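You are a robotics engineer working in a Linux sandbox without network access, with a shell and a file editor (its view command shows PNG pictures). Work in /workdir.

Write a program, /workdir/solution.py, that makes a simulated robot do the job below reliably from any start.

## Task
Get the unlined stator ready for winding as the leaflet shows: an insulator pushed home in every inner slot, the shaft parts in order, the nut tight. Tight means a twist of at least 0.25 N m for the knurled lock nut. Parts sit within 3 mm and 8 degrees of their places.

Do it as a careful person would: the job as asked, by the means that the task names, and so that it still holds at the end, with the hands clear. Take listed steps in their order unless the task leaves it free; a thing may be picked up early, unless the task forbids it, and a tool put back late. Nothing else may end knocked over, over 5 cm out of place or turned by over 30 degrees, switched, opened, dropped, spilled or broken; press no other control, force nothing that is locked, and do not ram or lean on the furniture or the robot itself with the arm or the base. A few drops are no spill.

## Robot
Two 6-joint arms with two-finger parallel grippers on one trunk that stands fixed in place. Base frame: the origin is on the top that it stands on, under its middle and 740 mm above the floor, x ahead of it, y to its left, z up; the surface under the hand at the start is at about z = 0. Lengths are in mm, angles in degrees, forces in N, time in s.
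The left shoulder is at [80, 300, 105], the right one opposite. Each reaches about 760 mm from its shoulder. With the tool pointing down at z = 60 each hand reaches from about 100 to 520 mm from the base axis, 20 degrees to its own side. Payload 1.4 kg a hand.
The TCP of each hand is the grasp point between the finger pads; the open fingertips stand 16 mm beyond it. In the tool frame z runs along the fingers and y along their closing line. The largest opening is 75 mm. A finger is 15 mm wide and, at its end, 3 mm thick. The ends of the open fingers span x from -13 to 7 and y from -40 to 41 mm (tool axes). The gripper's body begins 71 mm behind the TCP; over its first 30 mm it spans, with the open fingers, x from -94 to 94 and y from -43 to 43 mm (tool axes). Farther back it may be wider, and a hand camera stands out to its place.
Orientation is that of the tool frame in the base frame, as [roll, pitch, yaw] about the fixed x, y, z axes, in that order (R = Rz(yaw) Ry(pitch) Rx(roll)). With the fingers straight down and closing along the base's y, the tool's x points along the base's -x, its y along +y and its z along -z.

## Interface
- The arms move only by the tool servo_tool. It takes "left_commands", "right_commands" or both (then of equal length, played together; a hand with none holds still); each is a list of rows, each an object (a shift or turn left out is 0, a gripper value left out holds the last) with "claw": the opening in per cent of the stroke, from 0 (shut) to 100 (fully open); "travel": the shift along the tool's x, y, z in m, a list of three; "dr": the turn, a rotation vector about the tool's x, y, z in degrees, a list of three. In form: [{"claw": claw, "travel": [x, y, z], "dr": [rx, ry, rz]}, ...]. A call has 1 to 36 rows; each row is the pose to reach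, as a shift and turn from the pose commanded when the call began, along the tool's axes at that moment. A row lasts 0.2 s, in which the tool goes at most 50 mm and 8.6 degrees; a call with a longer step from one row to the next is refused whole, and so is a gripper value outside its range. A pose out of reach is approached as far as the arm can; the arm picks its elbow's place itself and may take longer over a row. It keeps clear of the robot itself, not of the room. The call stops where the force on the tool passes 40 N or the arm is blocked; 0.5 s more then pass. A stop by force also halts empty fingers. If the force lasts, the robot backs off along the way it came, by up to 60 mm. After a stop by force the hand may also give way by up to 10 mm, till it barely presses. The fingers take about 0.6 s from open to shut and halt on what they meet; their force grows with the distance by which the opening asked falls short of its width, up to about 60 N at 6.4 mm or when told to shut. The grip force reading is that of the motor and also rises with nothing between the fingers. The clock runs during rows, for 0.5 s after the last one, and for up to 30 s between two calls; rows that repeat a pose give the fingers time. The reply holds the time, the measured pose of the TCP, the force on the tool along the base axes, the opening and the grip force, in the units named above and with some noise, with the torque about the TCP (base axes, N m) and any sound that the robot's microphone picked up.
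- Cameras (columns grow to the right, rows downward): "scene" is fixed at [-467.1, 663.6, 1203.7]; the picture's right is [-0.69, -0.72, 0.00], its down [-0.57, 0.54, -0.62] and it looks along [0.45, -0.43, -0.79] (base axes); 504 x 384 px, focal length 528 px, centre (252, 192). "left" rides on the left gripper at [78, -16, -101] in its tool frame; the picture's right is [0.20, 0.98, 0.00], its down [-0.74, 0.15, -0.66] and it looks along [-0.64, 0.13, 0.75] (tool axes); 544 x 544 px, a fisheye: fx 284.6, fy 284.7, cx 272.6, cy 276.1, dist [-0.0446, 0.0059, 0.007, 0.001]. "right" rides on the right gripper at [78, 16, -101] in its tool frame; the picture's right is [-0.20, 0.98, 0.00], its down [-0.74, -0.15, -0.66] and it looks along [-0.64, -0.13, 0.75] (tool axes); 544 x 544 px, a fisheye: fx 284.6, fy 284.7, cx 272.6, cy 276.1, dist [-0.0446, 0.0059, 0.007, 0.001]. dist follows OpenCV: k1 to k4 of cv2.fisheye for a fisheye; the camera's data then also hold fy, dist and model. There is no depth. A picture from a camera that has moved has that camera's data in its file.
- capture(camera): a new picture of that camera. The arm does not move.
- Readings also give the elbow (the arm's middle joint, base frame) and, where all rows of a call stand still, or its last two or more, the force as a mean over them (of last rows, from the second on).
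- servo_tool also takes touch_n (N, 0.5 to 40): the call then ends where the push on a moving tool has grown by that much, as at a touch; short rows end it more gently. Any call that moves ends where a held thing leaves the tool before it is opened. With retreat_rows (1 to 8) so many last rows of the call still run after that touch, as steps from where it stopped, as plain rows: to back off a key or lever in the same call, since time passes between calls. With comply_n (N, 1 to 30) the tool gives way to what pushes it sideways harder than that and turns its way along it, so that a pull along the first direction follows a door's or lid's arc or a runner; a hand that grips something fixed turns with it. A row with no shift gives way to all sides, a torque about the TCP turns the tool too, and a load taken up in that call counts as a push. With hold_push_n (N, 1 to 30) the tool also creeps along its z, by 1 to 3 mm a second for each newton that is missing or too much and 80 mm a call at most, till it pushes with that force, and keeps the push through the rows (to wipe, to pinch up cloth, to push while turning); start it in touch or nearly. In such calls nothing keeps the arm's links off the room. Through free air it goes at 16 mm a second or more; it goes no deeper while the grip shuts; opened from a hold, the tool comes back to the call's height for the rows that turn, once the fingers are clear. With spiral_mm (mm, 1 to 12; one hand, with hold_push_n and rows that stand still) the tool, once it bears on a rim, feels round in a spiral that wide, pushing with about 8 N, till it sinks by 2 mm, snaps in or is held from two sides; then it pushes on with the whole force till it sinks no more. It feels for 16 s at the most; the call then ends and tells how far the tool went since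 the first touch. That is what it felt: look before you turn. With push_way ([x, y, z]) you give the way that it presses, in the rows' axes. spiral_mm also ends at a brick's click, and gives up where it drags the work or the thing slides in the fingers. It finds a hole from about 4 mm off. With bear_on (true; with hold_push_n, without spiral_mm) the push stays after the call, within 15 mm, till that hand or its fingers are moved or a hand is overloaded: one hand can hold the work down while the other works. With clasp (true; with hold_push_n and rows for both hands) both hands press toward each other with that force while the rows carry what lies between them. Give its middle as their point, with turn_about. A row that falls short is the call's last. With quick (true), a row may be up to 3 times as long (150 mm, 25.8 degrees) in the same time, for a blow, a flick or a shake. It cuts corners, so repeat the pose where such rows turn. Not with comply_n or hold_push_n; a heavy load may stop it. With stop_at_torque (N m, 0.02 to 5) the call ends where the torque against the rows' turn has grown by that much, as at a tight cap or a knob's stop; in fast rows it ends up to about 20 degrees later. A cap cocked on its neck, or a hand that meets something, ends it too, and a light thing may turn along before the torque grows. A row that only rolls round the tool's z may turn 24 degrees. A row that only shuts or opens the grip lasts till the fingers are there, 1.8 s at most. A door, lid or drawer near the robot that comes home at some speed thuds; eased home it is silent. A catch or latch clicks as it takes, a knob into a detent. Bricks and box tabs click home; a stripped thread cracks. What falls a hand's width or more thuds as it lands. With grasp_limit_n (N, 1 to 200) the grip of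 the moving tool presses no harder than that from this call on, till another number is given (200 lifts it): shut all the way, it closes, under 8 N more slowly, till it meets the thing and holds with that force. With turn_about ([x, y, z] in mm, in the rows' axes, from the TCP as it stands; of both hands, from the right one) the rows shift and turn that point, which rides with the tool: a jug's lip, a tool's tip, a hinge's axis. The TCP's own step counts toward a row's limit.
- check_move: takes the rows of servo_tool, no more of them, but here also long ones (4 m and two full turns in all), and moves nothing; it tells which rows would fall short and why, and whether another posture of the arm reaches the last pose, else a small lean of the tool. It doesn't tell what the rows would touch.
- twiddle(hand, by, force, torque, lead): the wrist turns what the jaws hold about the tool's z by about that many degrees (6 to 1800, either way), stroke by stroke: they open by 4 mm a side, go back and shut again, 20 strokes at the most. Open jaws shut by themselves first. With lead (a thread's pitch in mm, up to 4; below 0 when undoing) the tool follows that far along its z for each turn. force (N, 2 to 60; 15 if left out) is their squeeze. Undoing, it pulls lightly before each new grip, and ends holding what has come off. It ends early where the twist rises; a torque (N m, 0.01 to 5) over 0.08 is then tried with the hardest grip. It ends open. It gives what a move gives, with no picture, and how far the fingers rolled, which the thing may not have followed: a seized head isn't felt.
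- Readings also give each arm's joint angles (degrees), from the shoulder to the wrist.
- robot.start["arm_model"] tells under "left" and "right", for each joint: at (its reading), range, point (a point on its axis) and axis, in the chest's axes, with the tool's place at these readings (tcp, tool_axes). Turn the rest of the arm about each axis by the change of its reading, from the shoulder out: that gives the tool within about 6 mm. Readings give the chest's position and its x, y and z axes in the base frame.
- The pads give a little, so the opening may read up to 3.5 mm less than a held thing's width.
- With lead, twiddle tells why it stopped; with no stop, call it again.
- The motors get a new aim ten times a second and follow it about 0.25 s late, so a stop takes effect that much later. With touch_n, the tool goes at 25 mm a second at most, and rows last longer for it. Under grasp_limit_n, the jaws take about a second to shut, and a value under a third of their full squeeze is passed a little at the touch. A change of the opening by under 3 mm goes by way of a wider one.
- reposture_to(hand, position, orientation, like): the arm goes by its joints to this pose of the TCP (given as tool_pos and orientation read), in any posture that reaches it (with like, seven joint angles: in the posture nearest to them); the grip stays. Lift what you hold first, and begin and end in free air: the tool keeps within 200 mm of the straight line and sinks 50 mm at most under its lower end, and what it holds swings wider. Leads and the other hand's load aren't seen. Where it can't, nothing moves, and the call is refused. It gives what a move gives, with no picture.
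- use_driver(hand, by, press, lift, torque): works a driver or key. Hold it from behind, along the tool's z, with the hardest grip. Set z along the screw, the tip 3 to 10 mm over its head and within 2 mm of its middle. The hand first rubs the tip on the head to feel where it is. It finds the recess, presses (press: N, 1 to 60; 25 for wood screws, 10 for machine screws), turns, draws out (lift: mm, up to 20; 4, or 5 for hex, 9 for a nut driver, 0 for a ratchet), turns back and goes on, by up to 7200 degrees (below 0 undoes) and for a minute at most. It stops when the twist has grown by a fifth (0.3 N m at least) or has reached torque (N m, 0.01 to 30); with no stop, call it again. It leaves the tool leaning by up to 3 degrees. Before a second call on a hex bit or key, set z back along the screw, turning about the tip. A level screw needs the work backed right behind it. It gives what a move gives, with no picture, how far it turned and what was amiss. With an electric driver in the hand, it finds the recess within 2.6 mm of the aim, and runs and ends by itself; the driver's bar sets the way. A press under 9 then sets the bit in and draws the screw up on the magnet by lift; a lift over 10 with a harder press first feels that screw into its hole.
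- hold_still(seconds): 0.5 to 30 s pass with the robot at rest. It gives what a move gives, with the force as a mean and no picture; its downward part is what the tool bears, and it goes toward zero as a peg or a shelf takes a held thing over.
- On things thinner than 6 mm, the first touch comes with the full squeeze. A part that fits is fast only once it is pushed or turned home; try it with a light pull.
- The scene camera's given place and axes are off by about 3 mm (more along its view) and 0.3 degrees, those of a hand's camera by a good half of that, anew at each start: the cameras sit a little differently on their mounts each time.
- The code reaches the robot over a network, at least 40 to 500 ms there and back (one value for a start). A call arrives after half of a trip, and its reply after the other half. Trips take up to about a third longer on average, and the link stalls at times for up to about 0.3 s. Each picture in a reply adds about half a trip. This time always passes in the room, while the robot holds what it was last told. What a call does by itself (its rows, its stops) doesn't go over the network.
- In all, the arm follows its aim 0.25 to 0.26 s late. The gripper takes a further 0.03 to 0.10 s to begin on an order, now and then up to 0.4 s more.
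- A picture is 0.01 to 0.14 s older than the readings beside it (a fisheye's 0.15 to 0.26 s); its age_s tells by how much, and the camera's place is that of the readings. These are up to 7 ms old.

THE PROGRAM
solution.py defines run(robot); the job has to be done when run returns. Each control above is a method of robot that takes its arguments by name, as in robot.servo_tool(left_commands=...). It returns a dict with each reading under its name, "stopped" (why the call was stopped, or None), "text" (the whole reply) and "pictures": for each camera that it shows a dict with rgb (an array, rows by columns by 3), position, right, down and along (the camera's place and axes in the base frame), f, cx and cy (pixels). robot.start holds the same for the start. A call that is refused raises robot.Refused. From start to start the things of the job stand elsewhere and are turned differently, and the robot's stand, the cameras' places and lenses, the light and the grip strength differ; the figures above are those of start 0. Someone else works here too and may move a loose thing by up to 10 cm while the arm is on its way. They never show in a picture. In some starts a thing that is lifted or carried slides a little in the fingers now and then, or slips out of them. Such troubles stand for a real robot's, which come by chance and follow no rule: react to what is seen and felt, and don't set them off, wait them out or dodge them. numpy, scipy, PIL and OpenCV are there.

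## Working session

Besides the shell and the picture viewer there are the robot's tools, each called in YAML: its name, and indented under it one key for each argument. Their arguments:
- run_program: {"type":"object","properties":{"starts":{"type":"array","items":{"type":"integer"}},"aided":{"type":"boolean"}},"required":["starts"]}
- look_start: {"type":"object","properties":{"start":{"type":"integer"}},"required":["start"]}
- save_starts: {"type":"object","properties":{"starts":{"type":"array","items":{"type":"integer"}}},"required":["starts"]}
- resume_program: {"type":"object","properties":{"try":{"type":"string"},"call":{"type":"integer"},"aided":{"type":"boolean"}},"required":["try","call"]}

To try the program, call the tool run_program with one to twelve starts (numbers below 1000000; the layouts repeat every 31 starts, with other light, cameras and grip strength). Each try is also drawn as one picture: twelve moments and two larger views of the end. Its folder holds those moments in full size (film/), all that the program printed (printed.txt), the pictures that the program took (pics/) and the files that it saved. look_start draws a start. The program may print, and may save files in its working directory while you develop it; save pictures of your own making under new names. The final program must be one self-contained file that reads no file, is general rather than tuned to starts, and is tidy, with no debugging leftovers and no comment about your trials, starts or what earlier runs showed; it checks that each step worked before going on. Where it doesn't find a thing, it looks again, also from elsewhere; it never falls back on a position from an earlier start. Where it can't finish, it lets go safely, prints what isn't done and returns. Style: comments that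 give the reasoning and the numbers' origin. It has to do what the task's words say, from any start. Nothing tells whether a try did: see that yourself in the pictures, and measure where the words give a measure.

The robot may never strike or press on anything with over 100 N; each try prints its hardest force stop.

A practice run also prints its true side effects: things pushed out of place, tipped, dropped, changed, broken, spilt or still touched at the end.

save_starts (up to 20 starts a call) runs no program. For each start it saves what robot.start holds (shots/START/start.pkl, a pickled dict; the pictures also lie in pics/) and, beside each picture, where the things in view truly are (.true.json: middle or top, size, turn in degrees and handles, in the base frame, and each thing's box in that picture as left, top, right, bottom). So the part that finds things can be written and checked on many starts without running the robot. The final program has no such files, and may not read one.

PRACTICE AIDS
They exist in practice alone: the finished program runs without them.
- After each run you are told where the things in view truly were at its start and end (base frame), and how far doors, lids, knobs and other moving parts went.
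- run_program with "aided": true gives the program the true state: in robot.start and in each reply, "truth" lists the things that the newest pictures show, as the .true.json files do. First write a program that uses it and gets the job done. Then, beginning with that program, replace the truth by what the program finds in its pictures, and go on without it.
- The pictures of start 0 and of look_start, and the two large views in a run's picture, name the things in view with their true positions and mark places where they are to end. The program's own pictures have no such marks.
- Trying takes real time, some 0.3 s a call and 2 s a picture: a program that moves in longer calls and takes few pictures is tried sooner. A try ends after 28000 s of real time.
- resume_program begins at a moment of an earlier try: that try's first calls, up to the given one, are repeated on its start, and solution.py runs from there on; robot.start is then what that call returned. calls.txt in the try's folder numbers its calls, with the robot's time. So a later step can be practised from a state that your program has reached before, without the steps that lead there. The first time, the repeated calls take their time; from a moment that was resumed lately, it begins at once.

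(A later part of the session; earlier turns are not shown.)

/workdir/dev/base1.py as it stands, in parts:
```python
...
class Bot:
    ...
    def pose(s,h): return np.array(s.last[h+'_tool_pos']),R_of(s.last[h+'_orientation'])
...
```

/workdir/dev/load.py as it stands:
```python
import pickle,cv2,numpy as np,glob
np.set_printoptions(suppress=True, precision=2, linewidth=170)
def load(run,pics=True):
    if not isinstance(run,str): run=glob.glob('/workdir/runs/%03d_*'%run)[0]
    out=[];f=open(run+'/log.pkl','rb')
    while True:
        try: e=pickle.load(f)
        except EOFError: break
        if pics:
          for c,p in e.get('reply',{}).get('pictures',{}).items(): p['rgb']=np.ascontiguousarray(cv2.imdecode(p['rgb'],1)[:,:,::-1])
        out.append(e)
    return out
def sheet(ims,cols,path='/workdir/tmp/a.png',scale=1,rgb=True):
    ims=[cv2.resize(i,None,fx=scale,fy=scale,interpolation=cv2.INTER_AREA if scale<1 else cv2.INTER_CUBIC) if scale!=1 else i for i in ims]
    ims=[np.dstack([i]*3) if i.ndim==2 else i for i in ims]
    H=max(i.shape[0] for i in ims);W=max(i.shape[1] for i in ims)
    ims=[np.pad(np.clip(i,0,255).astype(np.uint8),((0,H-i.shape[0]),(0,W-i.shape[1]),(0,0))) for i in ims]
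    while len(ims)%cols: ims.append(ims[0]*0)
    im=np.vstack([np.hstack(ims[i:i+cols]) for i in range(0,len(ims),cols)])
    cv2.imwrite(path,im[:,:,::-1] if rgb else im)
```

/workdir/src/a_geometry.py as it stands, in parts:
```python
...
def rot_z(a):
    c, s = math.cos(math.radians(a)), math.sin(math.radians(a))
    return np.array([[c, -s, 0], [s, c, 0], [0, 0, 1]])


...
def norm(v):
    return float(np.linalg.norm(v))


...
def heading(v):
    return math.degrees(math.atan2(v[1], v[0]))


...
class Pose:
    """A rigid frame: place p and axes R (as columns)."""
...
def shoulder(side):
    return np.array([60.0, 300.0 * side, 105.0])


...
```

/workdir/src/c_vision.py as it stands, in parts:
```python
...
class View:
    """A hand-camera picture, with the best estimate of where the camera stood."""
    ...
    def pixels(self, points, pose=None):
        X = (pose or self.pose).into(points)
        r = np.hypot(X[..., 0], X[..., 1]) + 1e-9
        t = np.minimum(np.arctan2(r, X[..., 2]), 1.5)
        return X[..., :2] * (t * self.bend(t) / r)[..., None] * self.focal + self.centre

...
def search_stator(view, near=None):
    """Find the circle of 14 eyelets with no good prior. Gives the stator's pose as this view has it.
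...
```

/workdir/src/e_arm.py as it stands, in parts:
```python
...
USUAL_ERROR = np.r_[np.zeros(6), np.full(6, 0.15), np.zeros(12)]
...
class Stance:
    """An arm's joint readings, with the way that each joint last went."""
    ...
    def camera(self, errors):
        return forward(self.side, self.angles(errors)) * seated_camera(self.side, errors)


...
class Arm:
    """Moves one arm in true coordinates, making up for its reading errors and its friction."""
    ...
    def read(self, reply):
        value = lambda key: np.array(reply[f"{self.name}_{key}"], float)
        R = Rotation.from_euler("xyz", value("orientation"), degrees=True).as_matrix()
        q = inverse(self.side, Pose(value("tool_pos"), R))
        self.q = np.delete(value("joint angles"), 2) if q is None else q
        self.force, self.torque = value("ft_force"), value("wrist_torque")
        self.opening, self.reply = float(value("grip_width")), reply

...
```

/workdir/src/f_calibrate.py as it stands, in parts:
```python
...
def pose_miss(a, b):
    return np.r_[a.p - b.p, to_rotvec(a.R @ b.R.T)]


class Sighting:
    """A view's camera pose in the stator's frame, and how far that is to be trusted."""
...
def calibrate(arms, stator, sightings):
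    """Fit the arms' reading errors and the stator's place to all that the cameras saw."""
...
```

run_program:
  starts: [0,1,3,4,5,6,7,8]
  aided: true

```text
start 0: the program ran to its end; ended at 132 s after 83 calls; force stops 0; side effects: none; picture: runs/015_start0/film.png
truly, at the start (base frame, mm): slot insulator middle [141.0, 460.0, 16.0], turned 78.0 degrees; slot insulator middle [182.0, 381.0, 16.0], turned -119.0 degrees; slot insulator middle [305.0, 354.0, 16.0], turned 147.0 degrees; slot insulator middle [238.0, 327.0, 28.0], turned -4.0 degrees; slot insulator middle [322.0, 295.0, 16.0], turned -4.0 degrees; slot insulator middle [234.0, 259.0, 28.0], turned -4.0 degrees; slot insulator middle [399.0, 237.0, 16.0], turned -169.0 degrees; slot insulator middle [396.0, 28.0, 16.0], turned 84.0 degrees; slot insulator middle [289.0, -61.0, 16.0], turned -75.0 degrees; slot insulator middle [164.0, -15.0, 28.0], turned 163.0 degrees; slot insulator middle [140.0, -52.0, 28.0], turned -11.0 degrees; slot insulator middle [134.0, -86.0, 28.0], turned -11.0 degrees; slot insulator middle [104.0, -146.0, 28.0], turned -13.0 degrees; slot insulator middle [106.0, -186.0, 16.0], turned -143.0 degrees; red hub guard middle [338.0, 477.0, 6.0], turned -139.0 degrees; brass shaft spacer middle [351.0, 247.0, 17.0], turned 120.0 degrees
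truly, at the end (base frame, mm): slot insulator middle [141.0, 460.0, 16.0], turned 78.0 degrees; slot insulator middle [182.0, 381.0, 16.0], turned -119.0 degrees; slot insulator middle [305.0, 354.0, 16.0], turned 147.0 degrees; slot insulator middle [238.0, 327.0, 28.0], turned -4.0 degrees; slot insulator middle [322.0, 295.0, 16.0], turned -4.0 degrees; slot insulator middle [234.0, 259.0, 28.0], turned -4.0 degrees; slot insulator middle [399.0, 237.0, 16.0], turned -169.0 degrees; slot insulator middle [396.0, 28.0, 16.0], turned 84.0 degrees; slot insulator middle [289.0, -61.0, 16.0], turned -75.0 degrees; slot insulator middle [164.0, -15.0, 28.0], turned 163.0 degrees; slot insulator middle [140.0, -52.0, 28.0], turned -11.0 degrees; slot insulator middle [134.0, -86.0, 28.0], turned -11.0 degrees; slot insulator middle [104.0, -146.0, 28.0], turned -13.0 degrees; slot insulator middle [106.0, -186.0, 16.0], turned -143.0 degrees; red hub guard middle [338.0, 477.0, 6.0], turned -139.0 degrees; brass shaft spacer middle [351.0, 247.0, 17.0], turned 120.0 degrees
left [0, 1, 1, 1, 0, 0, 0, 0, 0, 1, 1, 0, 0]
right [0, 0, 1, 0, 0, 0, 0, 0, 0, 0, 1, 0, 0]
left [1, 1, 0, 1, 1, 1]
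right [1, 1, 0, 1, 1, 1]
stator [283.52  94.28   0.  ] 0.8457375118657035 17

start 1: the program ran to its end; ended at 143 s after 83 calls; force stops 0; side effects: none; picture: runs/015_start1/film.png
truly, at the start (base frame, mm): slot insulator middle [299.0, 414.0, 16.0], turned 12.0 degrees; slot insulator middle [193.0, 328.0, 16.0], turned -4.0 degrees; slot insulator middle [154.0, 298.0, 16.0], turned 67.0 degrees; slot insulator middle [341.0, 271.0, 16.0], turned -98.0 degrees; slot insulator middle [312.0, 230.0, 16.0], turned -22.0 degrees; slot insulator middle [296.0, 165.0, 16.0], turned -138.0 degrees; slot insulator middle [145.0, -5.0, 16.0], turned -154.0 degrees; slot insulator middle [135.0, -105.0, 16.0], turned 4.0 degrees; slot insulator middle [212.0, -153.0, 28.0], turned -5.0 degrees; slot insulator middle [360.0, -143.0, 16.0], turned 79.0 degrees; slot insulator middle [207.0, -220.0, 28.0], turned -5.0 degrees; slot insulator middle [204.0, -254.0, 28.0], turned -5.0 degrees; slot insulator middle [299.0, -243.0, 16.0], turned -9.0 degrees; slot insulator middle [350.0, -343.0, 16.0], turned 96.0 degrees; red hub guard middle [290.0, -115.0, 6.0], turned -91.0 degrees; brass shaft spacer middle [394.0, 218.0, 17.0], turned 175.0 degrees
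truly, at the end (base frame, mm): slot insulator middle [299.0, 414.0, 16.0], turned 12.0 degrees; slot insulator middle [193.0, 328.0, 16.0], turned -4.0 degrees; slot insulator middle [154.0, 298.0, 16.0], turned 67.0 degrees; slot insulator middle [341.0, 271.0, 16.0], turned -98.0 degrees; slot insulator middle [312.0, 230.0, 16.0], turned -22.0 degrees; slot insulator middle [296.0, 165.0, 16.0], turned -138.0 degrees; slot insulator middle [145.0, -5.0, 16.0], turned -154.0 degrees; slot insulator middle [135.0, -105.0, 16.0], turned 4.0 degrees; slot insulator middle [212.0, -153.0, 28.0], turned -5.0 degrees; slot insulator middle [360.0, -143.0, 16.0], turned 79.0 degrees; slot insulator middle [207.0, -220.0, 28.0], turned -5.0 degrees; slot insulator middle [299.0, -243.0, 16.0], turned -9.0 degrees; slot insulator middle [350.0, -343.0, 16.0], turned 96.0 degrees; red hub guard middle [290.0, -115.0, 6.0], turned -91.0 degrees; brass shaft spacer middle [394.0, 218.0, 17.0], turned 175.0 degrees; green index plate middle [60.0, -125.0, 5.0], turned 13.0 degrees
left [0, 1, 1, 1, 0, 0, 0, 0, 0, 1, 1, 0, 0]
right [0, 1, 0, 0, 0, 0, 0, 0, 0, 0, 1, 0, 0]
left [1, 1, 0, 1, 1, 1]
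right [1, 1, 1, 1, 1, 1]
stator [285.4   37.08   0.  ] -0.6219172157831757 18

start 3: the program ran to its end; ended at 133 s after 83 calls; force stops 0; side effects: none; picture: runs/015_start3/film.png
truly, at the start (base frame, mm): slot insulator middle [155.0, 560.0, 16.0], turned 109.0 degrees; slot insulator middle [137.0, 504.0, 16.0], turned -56.0 degrees; slot insulator middle [136.0, 458.0, 16.0], turned -6.0 degrees; slot insulator middle [219.0, 424.0, 28.0], turned 1.0 degrees; slot insulator middle [276.0, 396.0, 16.0], turned 26.0 degrees; slot insulator middle [312.0, 317.0, 16.0], turned -46.0 degrees; slot insulator middle [178.0, 245.0, 16.0], turned -40.0 degrees; slot insulator middle [140.0, 32.0, 16.0], turned 147.0 degrees; slot insulator middle [231.0, -8.0, 28.0], turned 0.0 degrees; slot insulator middle [286.0, -57.0, 16.0], turned -42.0 degrees; slot insulator middle [231.0, -76.0, 28.0], turned 0.0 degrees; slot insulator middle [181.0, -107.0, 16.0], turned -44.0 degrees; slot insulator middle [78.0, -153.0, 16.0], turned -116.0 degrees; red hub guard middle [484.0, 461.0, 6.0], turned 2.0 degrees; brass shaft spacer middle [255.0, 588.0, 17.0], turned 49.0 degrees; green index plate middle [343.0, -112.0, 5.0], turned 0.0 degrees
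truly, at the end (base frame, mm): slot insulator middle [155.0, 560.0, 16.0], turned 109.0 degrees; slot insulator middle [137.0, 504.0, 16.0], turned -56.0 degrees; slot insulator middle [136.0, 458.0, 16.0], turned -6.0 degrees; slot insulator middle [219.0, 424.0, 28.0], turned 1.0 degrees; slot insulator middle [276.0, 396.0, 16.0], turned 26.0 degrees; slot insulator middle [161.0, 375.0, 16.0], turned 68.0 degrees; slot insulator middle [312.0, 317.0, 16.0], turned -46.0 degrees; slot insulator middle [178.0, 245.0, 16.0], turned -40.0 degrees; slot insulator middle [140.0, 32.0, 16.0], turned 147.0 degrees; slot insulator middle [231.0, -8.0, 28.0], turned 0.0 degrees; slot insulator middle [286.0, -57.0, 16.0], turned -42.0 degrees; slot insulator middle [231.0, -76.0, 28.0], turned 0.0 degrees; slot insulator middle [181.0, -107.0, 16.0], turned -44.0 degrees; slot insulator middle [78.0, -153.0, 16.0], turned -116.0 degrees; red hub guard middle [484.0, 461.0, 6.0], turned 2.0 degrees; green index plate middle [343.0, -112.0, 5.0], turned 0.0 degrees
left [1, 1, 0, 1, 1, 0, 0, 0, 0, 1, 0, 1, 0]
right [0, 0, 1, 0, 0, 0, 0, 0, 0, 0, 0, 0, 0]
left [1, 1, 0, 1, 1, 1]
right [1, 1, 0, 1, 1, 1]
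stator [279.62 193.06   0.  ] 1.1738080985031285 17

start 4: the program ran to its end; ended at 155 s after 83 calls; force stops 0; side effects: none; picture: runs/015_start4/film.png
truly, at the start (base frame, mm): slot insulator middle [97.0, 496.0, 16.0], turned 69.0 degrees; slot insulator middle [290.0, 457.0, 16.0], turned 110.0 degrees; slot insulator middle [140.0, 392.0, 16.0], turned -8.0 degrees; slot insulator middle [316.0, 371.0, 16.0], turned 128.0 degrees; slot insulator middle [269.0, 345.0, 16.0], turned 103.0 degrees; slot insulator middle [160.0, 300.0, 16.0], turned 52.0 degrees; slot insulator middle [309.0, 261.0, 16.0], turned 101.0 degrees; slot insulator middle [358.0, 142.0, 16.0], turned -54.0 degrees; slot insulator middle [205.0, -29.0, 6.0], turned 8.0 degrees; slot insulator middle [334.0, -29.0, 16.0], turned 163.0 degrees; slot insulator middle [151.0, -87.0, 28.0], turned -4.0 degrees; slot insulator middle [148.0, -121.0, 28.0], turned -4.0 degrees; slot insulator middle [309.0, -183.0, 26.0], turned -1.0 degrees; slot insulator middle [164.0, -239.0, 16.0], turned 95.0 degrees; red hub guard middle [364.0, 253.0, 6.0], turned -98.0 degrees; brass shaft spacer middle [280.0, 514.0, 17.0], turned 119.0 degrees
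truly, at the end (base frame, mm): slot insulator middle [97.0, 496.0, 16.0], turned 69.0 degrees; slot insulator middle [290.0, 457.0, 16.0], turned 110.0 degrees; slot insulator middle [140.0, 392.0, 16.0], turned -8.0 degrees; slot insulator middle [316.0, 371.0, 16.0], turned 128.0 degrees; slot insulator middle [269.0, 345.0, 16.0], turned 103.0 degrees; slot insulator middle [160.0, 300.0, 16.0], turned 52.0 degrees; slot insulator middle [309.0, 261.0, 16.0], turned 101.0 degrees; slot insulator middle [358.0, 142.0, 16.0], turned -54.0 degrees; slot insulator middle [205.0, -29.0, 6.0], turned 8.0 degrees; slot insulator middle [334.0, -29.0, 16.0], turned 163.0 degrees; slot insulator middle [151.0, -87.0, 28.0], turned -4.0 degrees; slot insulator middle [148.0, -121.0, 28.0], turned -4.0 degrees; slot insulator middle [309.0, -183.0, 26.0], turned -1.0 degrees; slot insulator middle [164.0, -239.0, 16.0], turned 95.0 degrees; red hub guard middle [364.0, 253.0, 6.0], turned -98.0 degrees; brass shaft spacer middle [280.0, 514.0, 17.0], turned 119.0 degrees
left [0, 1, 1, 1, 0, 0, 0, 0, 0, 1, 1, 1, 0]
right [0, 0, 1, 0, 0, 0, 0, 0, 0, 0, 0, 0, 0]
left [1, 1, 1, 1, 1, 1]
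right [1, 1, 0, 1, 1, 1]
stator [238.33 145.4    0.  ] 2.3302125472422226 18

start 5: the program ran to its end; ended at 162 s after 83 calls; force stops 0; side effects: none; picture: runs/015_start5/film.png
truly, at the start (base frame, mm): slot insulator middle [267.0, 356.0, 16.0], turned 36.0 degrees; slot insulator middle [365.0, 276.0, 16.0], turned -165.0 degrees; slot insulator middle [231.0, 256.0, 28.0], turned 0.0 degrees; slot insulator middle [414.0, 232.0, 16.0], turned -46.0 degrees; slot insulator middle [178.0, 179.0, 16.0], turned -25.0 degrees; slot insulator middle [132.0, 48.0, 16.0], turned 5.0 degrees; slot insulator middle [149.0, -90.0, 16.0], turned 25.0 degrees; slot insulator middle [282.0, -126.0, 6.0], turned -65.0 degrees; slot insulator middle [335.0, -150.0, 16.0], turned 149.0 degrees; slot insulator middle [235.0, -249.0, 28.0], turned 0.0 degrees; slot insulator middle [235.0, -283.0, 28.0], turned 0.0 degrees; slot insulator middle [296.0, -341.0, 11.0], turned -4.0 degrees; slot insulator middle [361.0, -316.0, 16.0], turned -170.0 degrees; slot insulator middle [171.0, -394.0, 6.0], turned 2.0 degrees; red hub guard middle [373.0, 140.0, 6.0], turned 155.0 degrees; brass shaft spacer middle [299.0, 194.0, 17.0], turned -78.0 degrees
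truly, at the end (base frame, mm): slot insulator middle [267.0, 356.0, 16.0], turned 36.0 degrees; slot insulator middle [365.0, 276.0, 16.0], turned -165.0 degrees; slot insulator middle [231.0, 256.0, 28.0], turned 0.0 degrees; slot insulator middle [414.0, 232.0, 16.0], turned -46.0 degrees; slot insulator middle [178.0, 179.0, 16.0], turned -25.0 degrees; slot insulator middle [132.0, 48.0, 16.0], turned 5.0 degrees; slot insulator middle [149.0, -90.0, 16.0], turned 25.0 degrees; slot insulator middle [282.0, -126.0, 6.0], turned -65.0 degrees; slot insulator middle [335.0, -150.0, 16.0], turned 149.0 degrees; slot insulator middle [235.0, -249.0, 28.0], turned 0.0 degrees; slot insulator middle [296.0, -341.0, 11.0], turned -4.0 degrees; slot insulator middle [361.0, -316.0, 16.0], turned -170.0 degrees; slot insulator middle [171.0, -394.0, 6.0], turned 2.0 degrees; red hub guard middle [373.0, 140.0, 6.0], turned 155.0 degrees; brass shaft spacer middle [299.0, 194.0, 17.0], turned -78.0 degrees; green index plate middle [148.0, -457.0, 5.0], turned 56.0 degrees
left [0, 1, 1, 1, 0, 0, 0, 0, 0, 1, 1, 1, 0]
right [0, 1, 1, 1, 0, 0, 0, 0, 0, 0, 1, 0, 0]
left [1, 1, 1, 1, 1, 1]
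right [1, 1, 1, 1, 1, 1]
stator [290.23 -11.36   0.  ] -0.2532440183209353 22

start 6: the program ran to its end; ended at 142 s after 83 calls; force stops 0; side effects: none; picture: runs/015_start6/film.png
truly, at the start (base frame, mm): slot insulator middle [287.0, 393.0, 16.0], turned 82.0 degrees; slot insulator middle [281.0, 294.0, 16.0], turned -14.0 degrees; slot insulator middle [185.0, 243.0, 16.0], turned 75.0 degrees; slot insulator middle [269.0, 226.0, 16.0], turned -141.0 degrees; slot insulator middle [406.0, 190.0, 16.0], turned -140.0 degrees; slot insulator middle [231.0, 154.0, 28.0], turned 0.0 degrees; slot insulator middle [157.0, 40.0, 16.0], turned 166.0 degrees; slot insulator middle [277.0, -119.0, 16.0], turned 27.0 degrees; slot insulator middle [156.0, -302.0, 28.0], turned -4.0 degrees; slot insulator middle [267.0, -317.0, 16.0], turned -71.0 degrees; slot insulator middle [272.0, -378.0, 16.0], turned 20.0 degrees; red hub guard middle [376.0, 56.0, 6.0], turned 123.0 degrees; brass shaft spacer middle [364.0, 376.0, 17.0], turned 106.0 degrees; green index plate middle [323.0, -247.0, 5.0], turned 18.0 degrees; black shaft collar middle [107.0, -50.0, 10.0], turned -142.0 degrees; knurled lock nut middle [359.0, -324.0, 7.0], turned 151.0 degrees
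truly, at the end (base frame, mm): slot insulator middle [287.0, 393.0, 16.0], turned 82.0 degrees; slot insulator middle [281.0, 294.0, 16.0], turned -14.0 degrees; slot insulator middle [185.0, 243.0, 16.0], turned 75.0 degrees; slot insulator middle [269.0, 226.0, 16.0], turned -141.0 degrees; slot insulator middle [406.0, 190.0, 16.0], turned -140.0 degrees; slot insulator middle [231.0, 154.0, 28.0], turned 0.0 degrees; slot insulator middle [157.0, 40.0, 16.0], turned 166.0 degrees; slot insulator middle [277.0, -119.0, 16.0], turned 27.0 degrees; slot insulator middle [163.0, -201.0, 28.0], turned -4.0 degrees; slot insulator middle [161.0, -235.0, 28.0], turned -4.0 degrees; slot insulator middle [159.0, -268.0, 28.0], turned -4.0 degrees; slot insulator middle [156.0, -302.0, 28.0], turned -4.0 degrees; slot insulator middle [267.0, -317.0, 16.0], turned -71.0 degrees; slot insulator middle [272.0, -378.0, 16.0], turned 20.0 degrees; red hub guard middle [376.0, 56.0, 6.0], turned 123.0 degrees; brass shaft spacer middle [364.0, 376.0, 17.0], turned 106.0 degrees
left [0, 1, 1, 1, 0, 0, 0, 0, 0, 1, 1, 0, 0]
right [0, 1, 0, 1, 0, 0, 0, 0, 0, 0, 1, 0, 0]
left [1, 1, 0, 1, 1, 1]
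right [1, 1, 1, 1, 1, 1]
stator [293.89 -17.09   0.  ] -1.784791409340326 19

start 7: the program ran to its end; ended at 132 s after 83 calls; force stops 0; side effects: none; picture: runs/015_start7/film.png
truly, at the start (base frame, mm): slot insulator middle [320.0, 372.0, 16.0], turned 91.0 degrees; slot insulator middle [162.0, 288.0, 16.0], turned -67.0 degrees; slot insulator middle [151.0, 248.0, 16.0], turned 115.0 degrees; slot insulator middle [351.0, 263.0, 16.0], turned -13.0 degrees; slot insulator middle [224.0, 195.0, 28.0], turned -8.0 degrees; slot insulator middle [306.0, 157.0, 16.0], turned 88.0 degrees; slot insulator middle [176.0, -80.0, 16.0], turned 152.0 degrees; slot insulator middle [231.0, -124.0, 28.0], turned 0.0 degrees; slot insulator middle [231.0, -158.0, 28.0], turned 0.0 degrees; slot insulator middle [231.0, -192.0, 28.0], turned 0.0 degrees; slot insulator middle [231.0, -226.0, 28.0], turned 0.0 degrees; slot insulator middle [356.0, -250.0, 16.0], turned 157.0 degrees; slot insulator middle [284.0, -304.0, 16.0], turned 179.0 degrees; red hub guard middle [336.0, 221.0, 6.0], turned 112.0 degrees; brass shaft spacer middle [291.0, 489.0, 17.0], turned 27.0 degrees; green index plate middle [383.0, -25.0, 5.0], turned -15.0 degrees
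truly, at the end (base frame, mm): slot insulator middle [162.0, 403.0, 16.0], turned -3.0 degrees; slot insulator middle [320.0, 372.0, 16.0], turned 91.0 degrees; slot insulator middle [162.0, 288.0, 16.0], turned -67.0 degrees; slot insulator middle [151.0, 248.0, 16.0], turned 115.0 degrees; slot insulator middle [351.0, 263.0, 16.0], turned -13.0 degrees; slot insulator middle [224.0, 195.0, 28.0], turned -8.0 degrees; slot insulator middle [306.0, 157.0, 16.0], turned 88.0 degrees; slot insulator middle [176.0, -80.0, 16.0], turned 152.0 degrees; slot insulator middle [231.0, -124.0, 28.0], turned 0.0 degrees; slot insulator middle [231.0, -158.0, 28.0], turned 0.0 degrees; slot insulator middle [356.0, -250.0, 16.0], turned 157.0 degrees; slot insulator middle [284.0, -304.0, 16.0], turned 179.0 degrees; red hub guard middle [336.0, 221.0, 6.0], turned 112.0 degrees; brass shaft spacer middle [291.0, 489.0, 17.0], turned 27.0 degrees; green index plate middle [383.0, -25.0, 5.0], turned -15.0 degrees; black shaft collar middle [156.0, -9.0, 10.0], turned -42.0 degrees
left [0, 1, 1, 1, 0, 0, 0, 0, 0, 0, 1, 0, 0]
right [0, 0, 1, 1, 0, 0, 0, 0, 0, 0, 0, 0, 0]
left [1, 1, 0, 1, 1, 1]
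right [1, 1, 1, 1, 1, 1]
stator [291.8   56.68   0.  ] 3.182948014218299 17

start 8: the program ran to its end; ended at 137 s after 83 calls; force stops 0; side effects: none; picture: runs/015_start8/film.png
truly, at the start (base frame, mm): slot insulator middle [202.0, 440.0, 16.0], turned 170.0 degrees; slot insulator middle [327.0, 340.0, 16.0], turned -2.0 degrees; slot insulator middle [235.0, 311.0, 28.0], turned -2.0 degrees; slot insulator middle [234.0, 277.0, 28.0], turned -2.0 degrees; slot insulator middle [164.0, 229.0, 16.0], turned -161.0 degrees; slot insulator middle [186.0, 170.0, 6.0], turned -85.0 degrees; slot insulator middle [303.0, 145.0, 16.0], turned -162.0 degrees; slot insulator middle [182.0, 36.0, 16.0], turned 124.0 degrees; slot insulator middle [154.0, -2.0, 16.0], turned 161.0 degrees; slot insulator middle [221.0, -143.0, 28.0], turned 3.0 degrees; slot insulator middle [290.0, -189.0, 16.0], turned -136.0 degrees; slot insulator middle [224.0, -211.0, 28.0], turned 3.0 degrees; slot insulator middle [372.0, -277.0, 16.0], turned 24.0 degrees; slot insulator middle [224.0, -383.0, 16.0], turned -157.0 degrees; red hub guard middle [138.0, 94.0, 6.0], turned 6.0 degrees; brass shaft spacer middle [396.0, 321.0, 17.0], turned -136.0 degrees
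truly, at the end (base frame, mm): slot insulator middle [202.0, 440.0, 16.0], turned 170.0 degrees; slot insulator middle [327.0, 340.0, 16.0], turned -2.0 degrees; slot insulator middle [235.0, 311.0, 28.0], turned -2.0 degrees; slot insulator middle [234.0, 277.0, 28.0], turned -2.0 degrees; slot insulator middle [164.0, 229.0, 16.0], turned -161.0 degrees; slot insulator middle [186.0, 170.0, 6.0], turned -85.0 degrees; slot insulator middle [303.0, 145.0, 16.0], turned -162.0 degrees; slot insulator middle [182.0, 36.0, 16.0], turned 124.0 degrees; slot insulator middle [154.0, -2.0, 16.0], turned 161.0 degrees; slot insulator middle [221.0, -143.0, 28.0], turned 3.0 degrees; slot insulator middle [290.0, -189.0, 16.0], turned -136.0 degrees; slot insulator middle [224.0, -211.0, 28.0], turned 3.0 degrees; slot insulator middle [372.0, -277.0, 16.0], turned 24.0 degrees; slot insulator middle [224.0, -383.0, 16.0], turned -157.0 degrees; red hub guard middle [138.0, 94.0, 6.0], turned 6.0 degrees; brass shaft spacer middle [396.0, 321.0, 17.0], turned -136.0 degrees
left [0, 1, 1, 1, 0, 0, 0, 0, 0, 1, 1, 0, 0]
right [0, 0, 0, 0, 0, 0, 0, 0, 0, 0, 0, 0, 0]
left [1, 1, 0, 1, 1, 1]
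right [0, 1, 0, 1, 1, 1]
stator [285.56  29.14   0.  ] -2.7364096713854122 14
```

```bash
cd /workdir && cat > dev/off.py <<'E'
import glob, time, sys
for f in sorted(glob.glob('/workdir/src/*.py')) + ['/workdir/dev/load.py']: exec(compile(open(f).read(), f, 'exec'))
class FakeRobot:
    class Refused(Exception): pass
def rebuild(run):
    L = load(run); rb = FakeRobot(); rb.start = L[0]['reply']
    arms = [Arm(rb, 'left'), Arm(rb, 'right')]; by = {a.name: a for a in arms}
    E, p, R = pickle.load(open(run + '/cal.pkl', 'rb'))
    for a, e in zip(arms, E): a.errors = e
    stator = Pose(p, R); views = []; truth = {}
    for i, e in enumerate(L):
        for t in e.get('reply', {}).get('truth', []): truth[(t['name'], tuple(t['centre']))] = t
        if e['call'] == 'note' and 'stance' in e:
            n, q, way = e['stance']; a = by[n]
            v = View(L[i - 1]['reply']['pictures'][n], a, Stance(a.side, q, way)); v.truth = L[i - 1]['reply'].get('truth'); views.append(v)
    return arms, stator, views, list(truth.values())
RUNS = sorted(glob.glob('/workdir/runs/015_start*') + glob.glob('/workdir/runs/016_start*') + glob.glob('/workdir/runs/017_start*') + glob.glob('/workdir/runs/018_start*'), key=lambda r: int(r.split('start')[1]))
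E
cat > tmp/v.py <<'E'
exec(open('dev/off.py').read())
rows=[]
for run in RUNS:
    arms,stator,views,truth=rebuild(run)
    print(run[-10:],len(truth),[ (t['name'][:5],t['centre'],t['tilt'],t['size']) for t in truth if t['tilt']>3])
    for a in arms:
        V=[v for v in views if v.arm is a]
        c=np.array([np.median(v.rgb[20:220,120:420].reshape(-1,3),0) for v in V])
        print('  ',a.name,a.errors[:6],a.errors[12:18],a.errors[18:21],'bench',np.median(c,0),c[:,1].min(),c[:,1].max())
    ims=[]
    for name in ('red','brass','green','black','knurl','slot'):
        t=[t for t in truth if t['name'].startswith(name)]
        t=max(t,key=lambda t:t['tilt']);c=np.array(t['centre'])
        ok=[(norm(v.pose.p-c),i) for i,v in enumerate(views) for u in [v.pixels(c)] if 30<u[1]<215 and norm(u-272)<255]
        for _,i in (sorted(ok)[:1]+sorted(ok)[-1:] if ok else [(0,0)]*2):
            v=views[i];u=v.pixels(c).astype(int);ims.append(cv2.getRectSubPix(v.rgb,(80,80),tuple(map(float,u))))
    rows+=ims
sheet(rows,12,scale=2)
E
python3 tmp/v.py
```

```text
015_start0 17 []
   left [ 0.08 -0.09  0.13  1.01  2.91  2.95] [-0.   -0.02  0.03  0.02 -0.01 -0.  ] [ 0.51  0.13 -0.95] bench [87. 93. 91.] 78.0 117.0
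   right [ 0.34  0.1  -0.34  0.38 -1.28 -0.84] [ 0.    0.05 -0.03 -0.02  0.02 -0.  ] [ 2.62 -0.06 -1.5 ] bench [113. 117. 105.] 88.0 136.0Traceback (most recent call last):
  File "/workdir/tmp/v.py", line 13, in <module>
    t=max(t,key=lambda t:t['tilt']);c=np.array(t['centre'])
ValueError: max() iterable argument is empty
```

View /workdir/tmp/a.png

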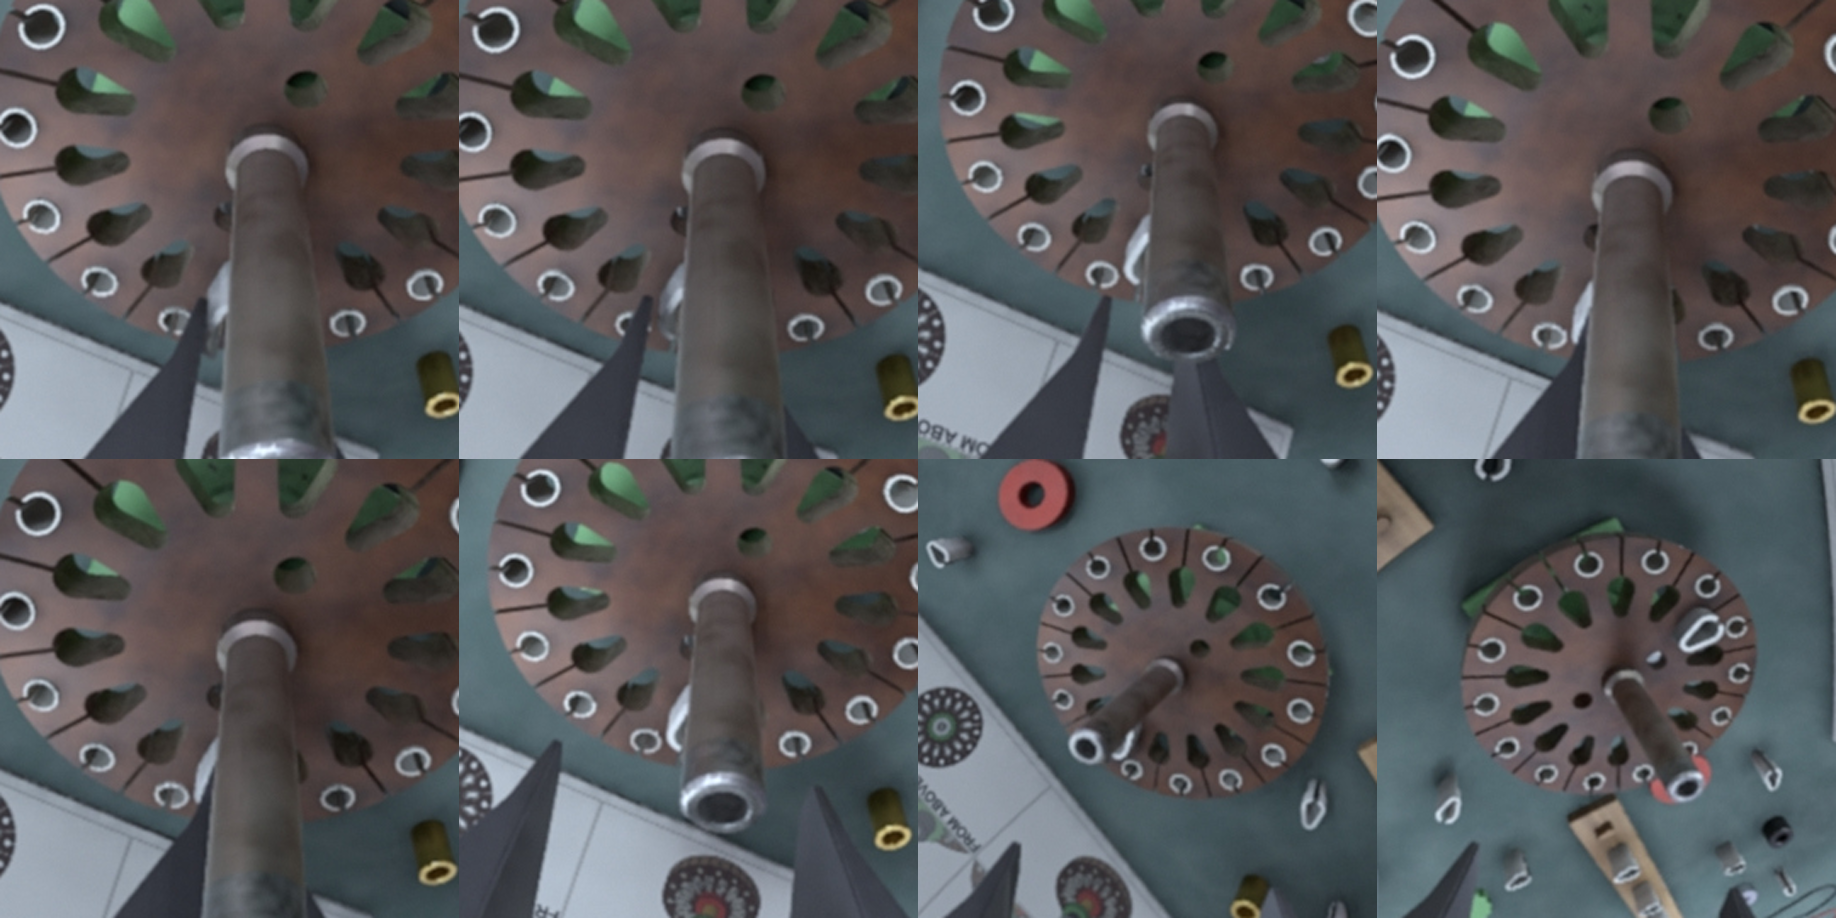

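```bash
cd /workdir && sed -i "s/        t=max(t,key=lambda t:t\['tilt'\]);/        if not t: ims+=[np.zeros((80,80,3),np.uint8)]*2;continue\n        t=max(t,key=lambda t:t['tilt']);/" tmp/v.py && python3 tmp/v.py
```

```text
015_start0 17 []
   left [ 0.08 -0.09  0.13  1.01  2.91  2.95] [-0.   -0.02  0.03  0.02 -0.01 -0.  ] [ 0.51  0.13 -0.95] bench [87. 93. 91.] 78.0 117.0
   right [ 0.34  0.1  -0.34  0.38 -1.28 -0.84] [ 0.    0.05 -0.03 -0.02  0.02 -0.  ] [ 2.62 -0.06 -1.5 ] bench [113. 117. 105.] 88.0 136.0
015_start1 16 []
   left [ 0.1   0.5  -0.41  0.13 -1.52  1.02] [-0.   -0.04  0.05 -0.   -0.01 -0.  ] [ 3.2   0.2  -0.46] bench [75. 85. 90.] 75.0 101.0
   right [-0.95  0.01  0.21  1.76 -0.07 -0.83] [-0.    0.05  0.    0.01  0.01 -0.  ] [ 0.25  0.48 -1.12] bench [ 88.  99. 100.] 81.0 144.0
015_start3 20 []
   left [-1.73 -0.1   0.17  1.66 -2.07 -0.41] [ 0.   -0.    0.04  0.02 -0.02 -0.  ] [-0.12  2.41 -2.92] bench [80. 83. 81.] 67.0 130.0
   right [ 1.01  0.52 -0.75  0.79 -0.29 -4.99] [ 0.    0.07 -0.03 -0.02 -0.    0.  ] [-0.52  0.94 -0.71] bench [105. 115. 109.] 77.0 164.0
015_start4 16 [('slot ', [205.0, -29.0, 6.0], 86, [23.0, 15.0, 32.0])]
   left [-2.31 -0.24  0.6   0.5   0.19  2.05] [ 0.    0.06  0.02  0.08 -0.05 -0.  ] [-0.89  1.87 -0.85] bench [89. 93. 85.] 79.0 108.0
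   right [ 2.78  1.18 -2.   -3.05  1.57 -2.21] [ 0.    0.01 -0.02 -0.01  0.02  0.  ] [ 0.83  1.17 -0.13] bench [86. 95. 88.] 75.0 139.0
015_start5 18 [('slot ', [282.0, -126.0, 6.0], 86, [23.0, 15.0, 32.0]), ('slot ', [296.0, -341.0, 11.0], 86, [23.0, 15.0, 32.0]), ('slot ', [171.0, -394.0, 6.0], 86, [23.0, 15.0, 32.0])]
   left [ 0.29 -0.27 -0.55 -0.78  0.75  1.06] [0.   0.04 0.08 0.03 0.01 0.  ] [-2.13 -1.04 -0.28] bench [86. 97. 95.] 84.0 134.0
   right [-1.14 -0.39  0.58 -0.2  -1.9  -1.34] [-0.    0.05 -0.02 -0.    0.01 -0.  ] [-1.37 -0.46 -1.58] bench [91. 97. 92.] 82.0 126.0
015_start6 22 [('black', [252.0, -499.0, 6.0], 90, [12.0, 12.0, 52.0]), ('black', [252.0, -541.0, 6.0], 90, [12.0, 12.0, 52.0])]
   left [ 1.55 -0.53 -0.36 -3.51  0.14  1.78] [0.   0.04 0.03 0.01 0.02 0.  ] [ 1.75 -0.16 -3.44] bench [93. 97. 95.] 86.0 143.0
   right [-2.89 -0.26  0.86  0.71 -1.91  1.24] [-0.    0.04  0.01  0.01  0.01 -0.  ] [ 3.57  3.56 -3.85] bench [91. 98. 91.] 77.0 143.0
015_start7 18 []
   left [-2.53  0.31  0.71  1.53  2.73 -0.49] [ 0.   -0.05  0.02 -0.   -0.02  0.  ] [-0.53  1.6   0.7 ] bench [96. 98. 95.] 88.0 141.0
   right [ 3.33 -0.18 -0.52 -5.45 -0.03  2.55] [ 0.    0.04  0.02 -0.    0.03  0.  ] [ 1.25  1.1  -6.3 ] bench [ 95. 101.  96.] 78.0 143.0
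015_start8 17 [('slot ', [186.0, 170.0, 6.0], 86, [23.0, 15.0, 32.0])]
   left [ 2.68  0.63 -1.06 -2.19  0.11  0.92] [-0.   -0.02  0.03  0.01  0.    0.  ] [3.11 0.99 0.88] bench [86. 90. 86.] 79.0 129.0
   right [-1.99  0.3  -0.6   4.44  2.19 -2.12] [ 0.    0.14 -0.01 -0.   -0.    0.  ] [-0.87 -1.27  0.73] bench [ 96. 100.  87.] 70.0 123.0
```

View /workdir/tmp/a.png

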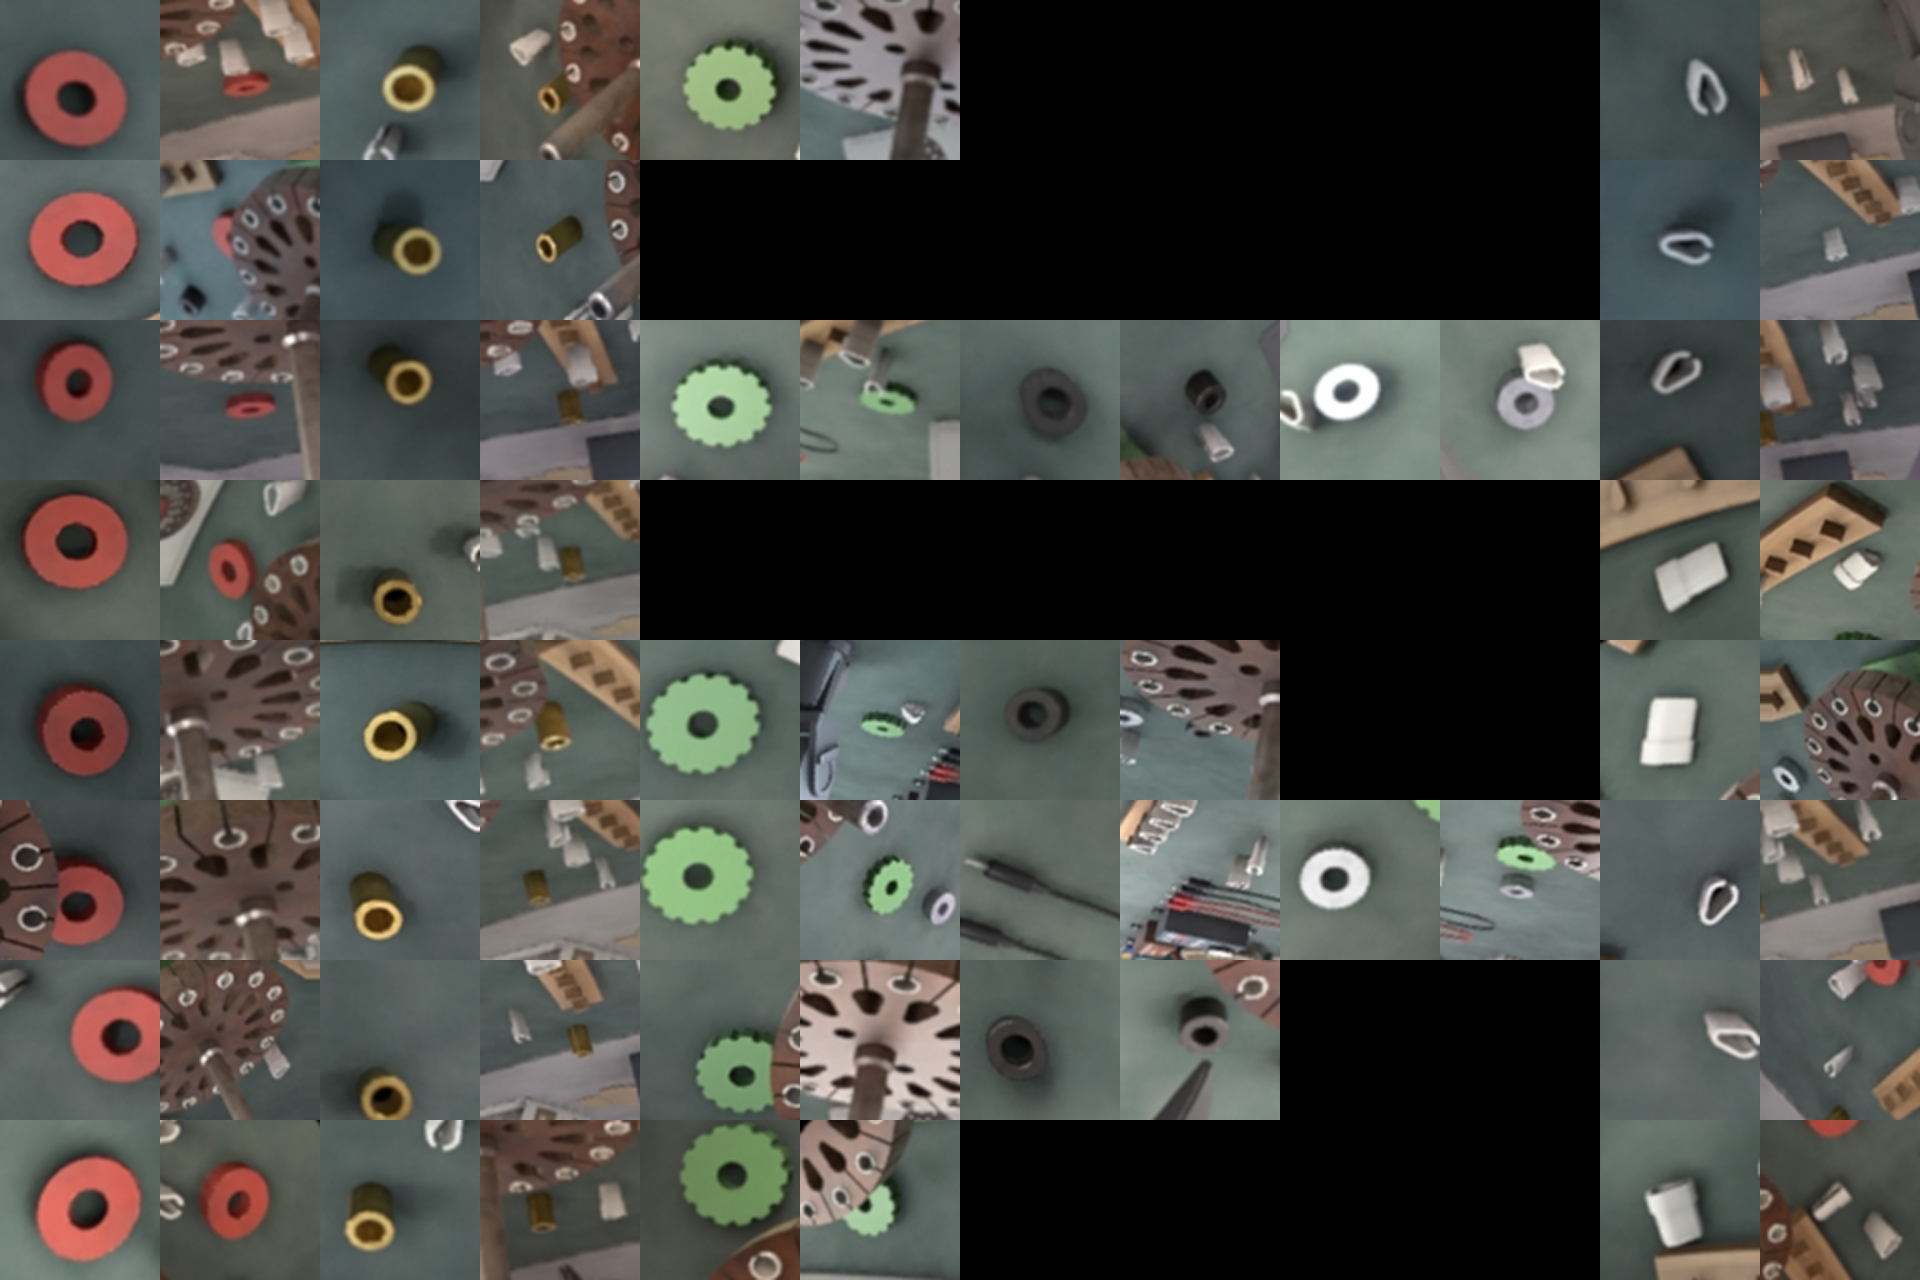

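```bash
cd /workdir && cat > tmp/v2.py <<'E'
exec(open('dev/off.py').read())
for s in (0,7,8):
    st=pickle.load(open(f'shots/{s}/start.pkl','rb'));print(s,st['chest position'],st['chest axes'],st['left_tool_pos'],st['right_tool_pos'],st['left_joint angles'],[j['point'] for j in st['arm_model']['left']['joints']][:2] if 'joints' in st['arm_model']['left'] else st['arm_model']['left'].keys())
for run in RUNS:
    arms,stator,views,truth=rebuild(run)
    S=[]
    for v in views:
        if search_stator(v,stator) is not None: S.append(Sighting(v,stator))
    r=np.array([s.weight@pose_miss(s.stance.camera(s.arm.errors),stator*s.pose) for s in S])
    m=np.array([pose_miss(s.stance.camera(s.arm.errors),stator*s.pose) for s in S])
    print(run[-10:],len(S),'chi',np.sqrt((r**2).mean()).round(2),np.sqrt((m**2).mean(0)))
    for a in arms:
        a.errors=USUAL_ERROR.copy();st=calibrate([a],stator,[s for s in S if s.arm is a]);print('    ',a.name,st.p,round(heading(st.R[:,0]),2),a.errors[:6],a.errors[18:21], 'if yaw 0:',shoulder(a.side)+rot_z(-heading(st.R[:,0]))@(st.p-shoulder(a.side)))
E
python3 tmp/v2.py
```

```text
0 [-0.0, -0.0, 105.2] [[1.0, 0.0, 0.0], [0.0, 1.0, 0.0], [0.0, 0.0, 1.0]] [398.1, 294.9, 120.1] [397.2, -294.4, 125.0] [0.4, 25.1, 0.0, 75.0, 80.3, 89.3, 0.5] dict_keys(['at', 'range', 'point', 'axis', 'slides', 'tcp', 'tool_axes'])
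7 [0.0, -0.2, 105.2] [[1.0, 0.0, 0.0], [0.0, 1.0, 0.0], [0.0, 0.0, 1.0]] [398.5, 294.6, 121.0] [397.1, -294.3, 126.8] [0.5, 25.1, 0.0, 74.8, 80.4, 89.4, 0.7] dict_keys(['at', 'range', 'point', 'axis', 'slides', 'tcp', 'tool_axes'])
8 [0.1, 0.0, 105.0] [[1.0, 0.0, 0.0], [0.0, 1.0, 0.0], [0.0, 0.0, 1.0]] [392.2, 295.1, 109.6] [399.4, -295.1, 120.4] [0.5, 25.0, 0.0, 77.9, 78.9, 89.5, 0.6] dict_keys(['at', 'range', 'point', 'axis', 'slides', 'tcp', 'tool_axes'])
015_start0 17 chi 0.75 [0.43 0.38 0.69 0.11 0.12 0.09]
     left [284.25  95.37   0.  ] 1.04 [-0.16 -0.16  0.19  0.99  2.9   2.9 ] [ 0.51  0.13 -1.08] if yaw 0: [280.5   91.33   0.  ]
     right [284.    93.28   0.  ] 0.8 [ 0.21 -0.11 -0.09  0.27 -1.29 -0.91] [ 2.63 -0.02 -1.88] if yaw 0: [289.45  90.13   0.  ]
015_start1 20 chi 1.18 [0.51 0.42 0.93 0.2  0.21 0.16]
     left [287.12  37.81   0.  ] -0.24 [-0.19  0.7  -0.57  0.19 -1.51  1.11] [ 3.21  0.18 -0.19] if yaw 0: [288.23  38.78   0.  ]
     right [282.28  39.47   0.  ] -0.16 [-0.41 -0.03 -0.28  1.87 -0.04 -0.64] [ 0.08  0.4  -0.61] if yaw 0: [281.35  40.08   0.  ]
015_start3 16 chi 1.21 [0.55 0.52 1.45 0.15 0.17 0.12]
     left [276.   186.67   0.  ] -0.58 [-0.   -0.17  0.39  1.56 -2.07 -0.44] [-0.21  2.42 -3.38] if yaw 0: [277.14 188.86   0.  ]
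     right [287.48 188.64   0.  ] 0.34 [ 0.02  0.23 -0.39  0.62 -0.35 -5.13] [-0.45  1.12 -1.08] if yaw 0: [290.34 187.29   0.  ]
015_start4 20 chi 1.72 [0.61 1.19 1.49 0.22 0.18 0.14]
     left [231.31 138.35   0.  ] -0.16 [ 0.12 -0.36  0.72  0.46  0.18  1.98] [-0.91  1.92 -1.21] if yaw 0: [231.77 138.85   0.  ]
     right [257.27 133.72   0.  ] -0.09 [ 0.08 -0.2  -0.27 -4.2   1.44 -2.51] [ 0.86  1.39 -3.65] if yaw 0: [256.59 134.03   0.  ]
015_start5 22 chi 1.09 [0.66 0.57 0.87 0.13 0.13 0.16]
     left [292.34 -10.42   0.  ] 0.13 [-0.02 -0.14 -0.75 -0.76  0.77  1.11] [-2.11 -1.03 -0.18] if yaw 0: [291.66 -10.93   0.  ]
     right [285.85  -6.98   0.  ] 0.56 [-0.15 -0.18  0.3  -0.22 -1.87 -1.18] [-1.25 -0.53 -1.58] if yaw 0: [288.7  -9.2   0. ]
015_start6 20 chi 1.5 [0.93 0.8  0.99 0.22 0.23 0.19]
     left [303.79 -11.75   0.  ] 0.05 [ 0.01  0.02 -0.93 -3.29  0.2   2.05] [ 1.75  0.   -2.54] if yaw 0: [303.49 -11.99   0.  ]
     right [284.1   -6.47   0.  ] 0.15 [-0.61  0.13 -0.57  0.86 -1.87  1.62] [ 3.81  3.31 -2.56] if yaw 0: [284.87  -7.07   0.  ]
015_start7 21 chi 1.16 [0.82 0.39 1.04 0.21 0.21 0.08]
     left [285.15  49.37   0.  ] 1.53 [-0.88  0.31  0.28  1.66  2.66 -0.48] [-0.32  1.62  1.31] if yaw 0: [278.39  43.45   0.  ]
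     right [309.52  45.74   0.  ] 0.29 [ 0.59  0.05 -1.1  -5.37  0.03  2.69] [ 1.    1.08 -5.91] if yaw 0: [311.29  44.46   0.  ]
015_start8 18 chi 2.18 [0.77 1.17 2.29 0.38 0.2  0.15]
     left [297.96  40.76   0.  ] -0.06 [-0.1   0.46 -0.85 -2.27  0.08  0.83] [3.07 0.98 0.52] if yaw 0: [298.22  41.     0.  ]
     right [273.11  33.66   0.  ] -0.16 [-0.07  0.31  0.91  3.86  2.32 -2.72] [-0.97 -1.69 -0.16] if yaw 0: [272.19  34.25   0.  ]
```

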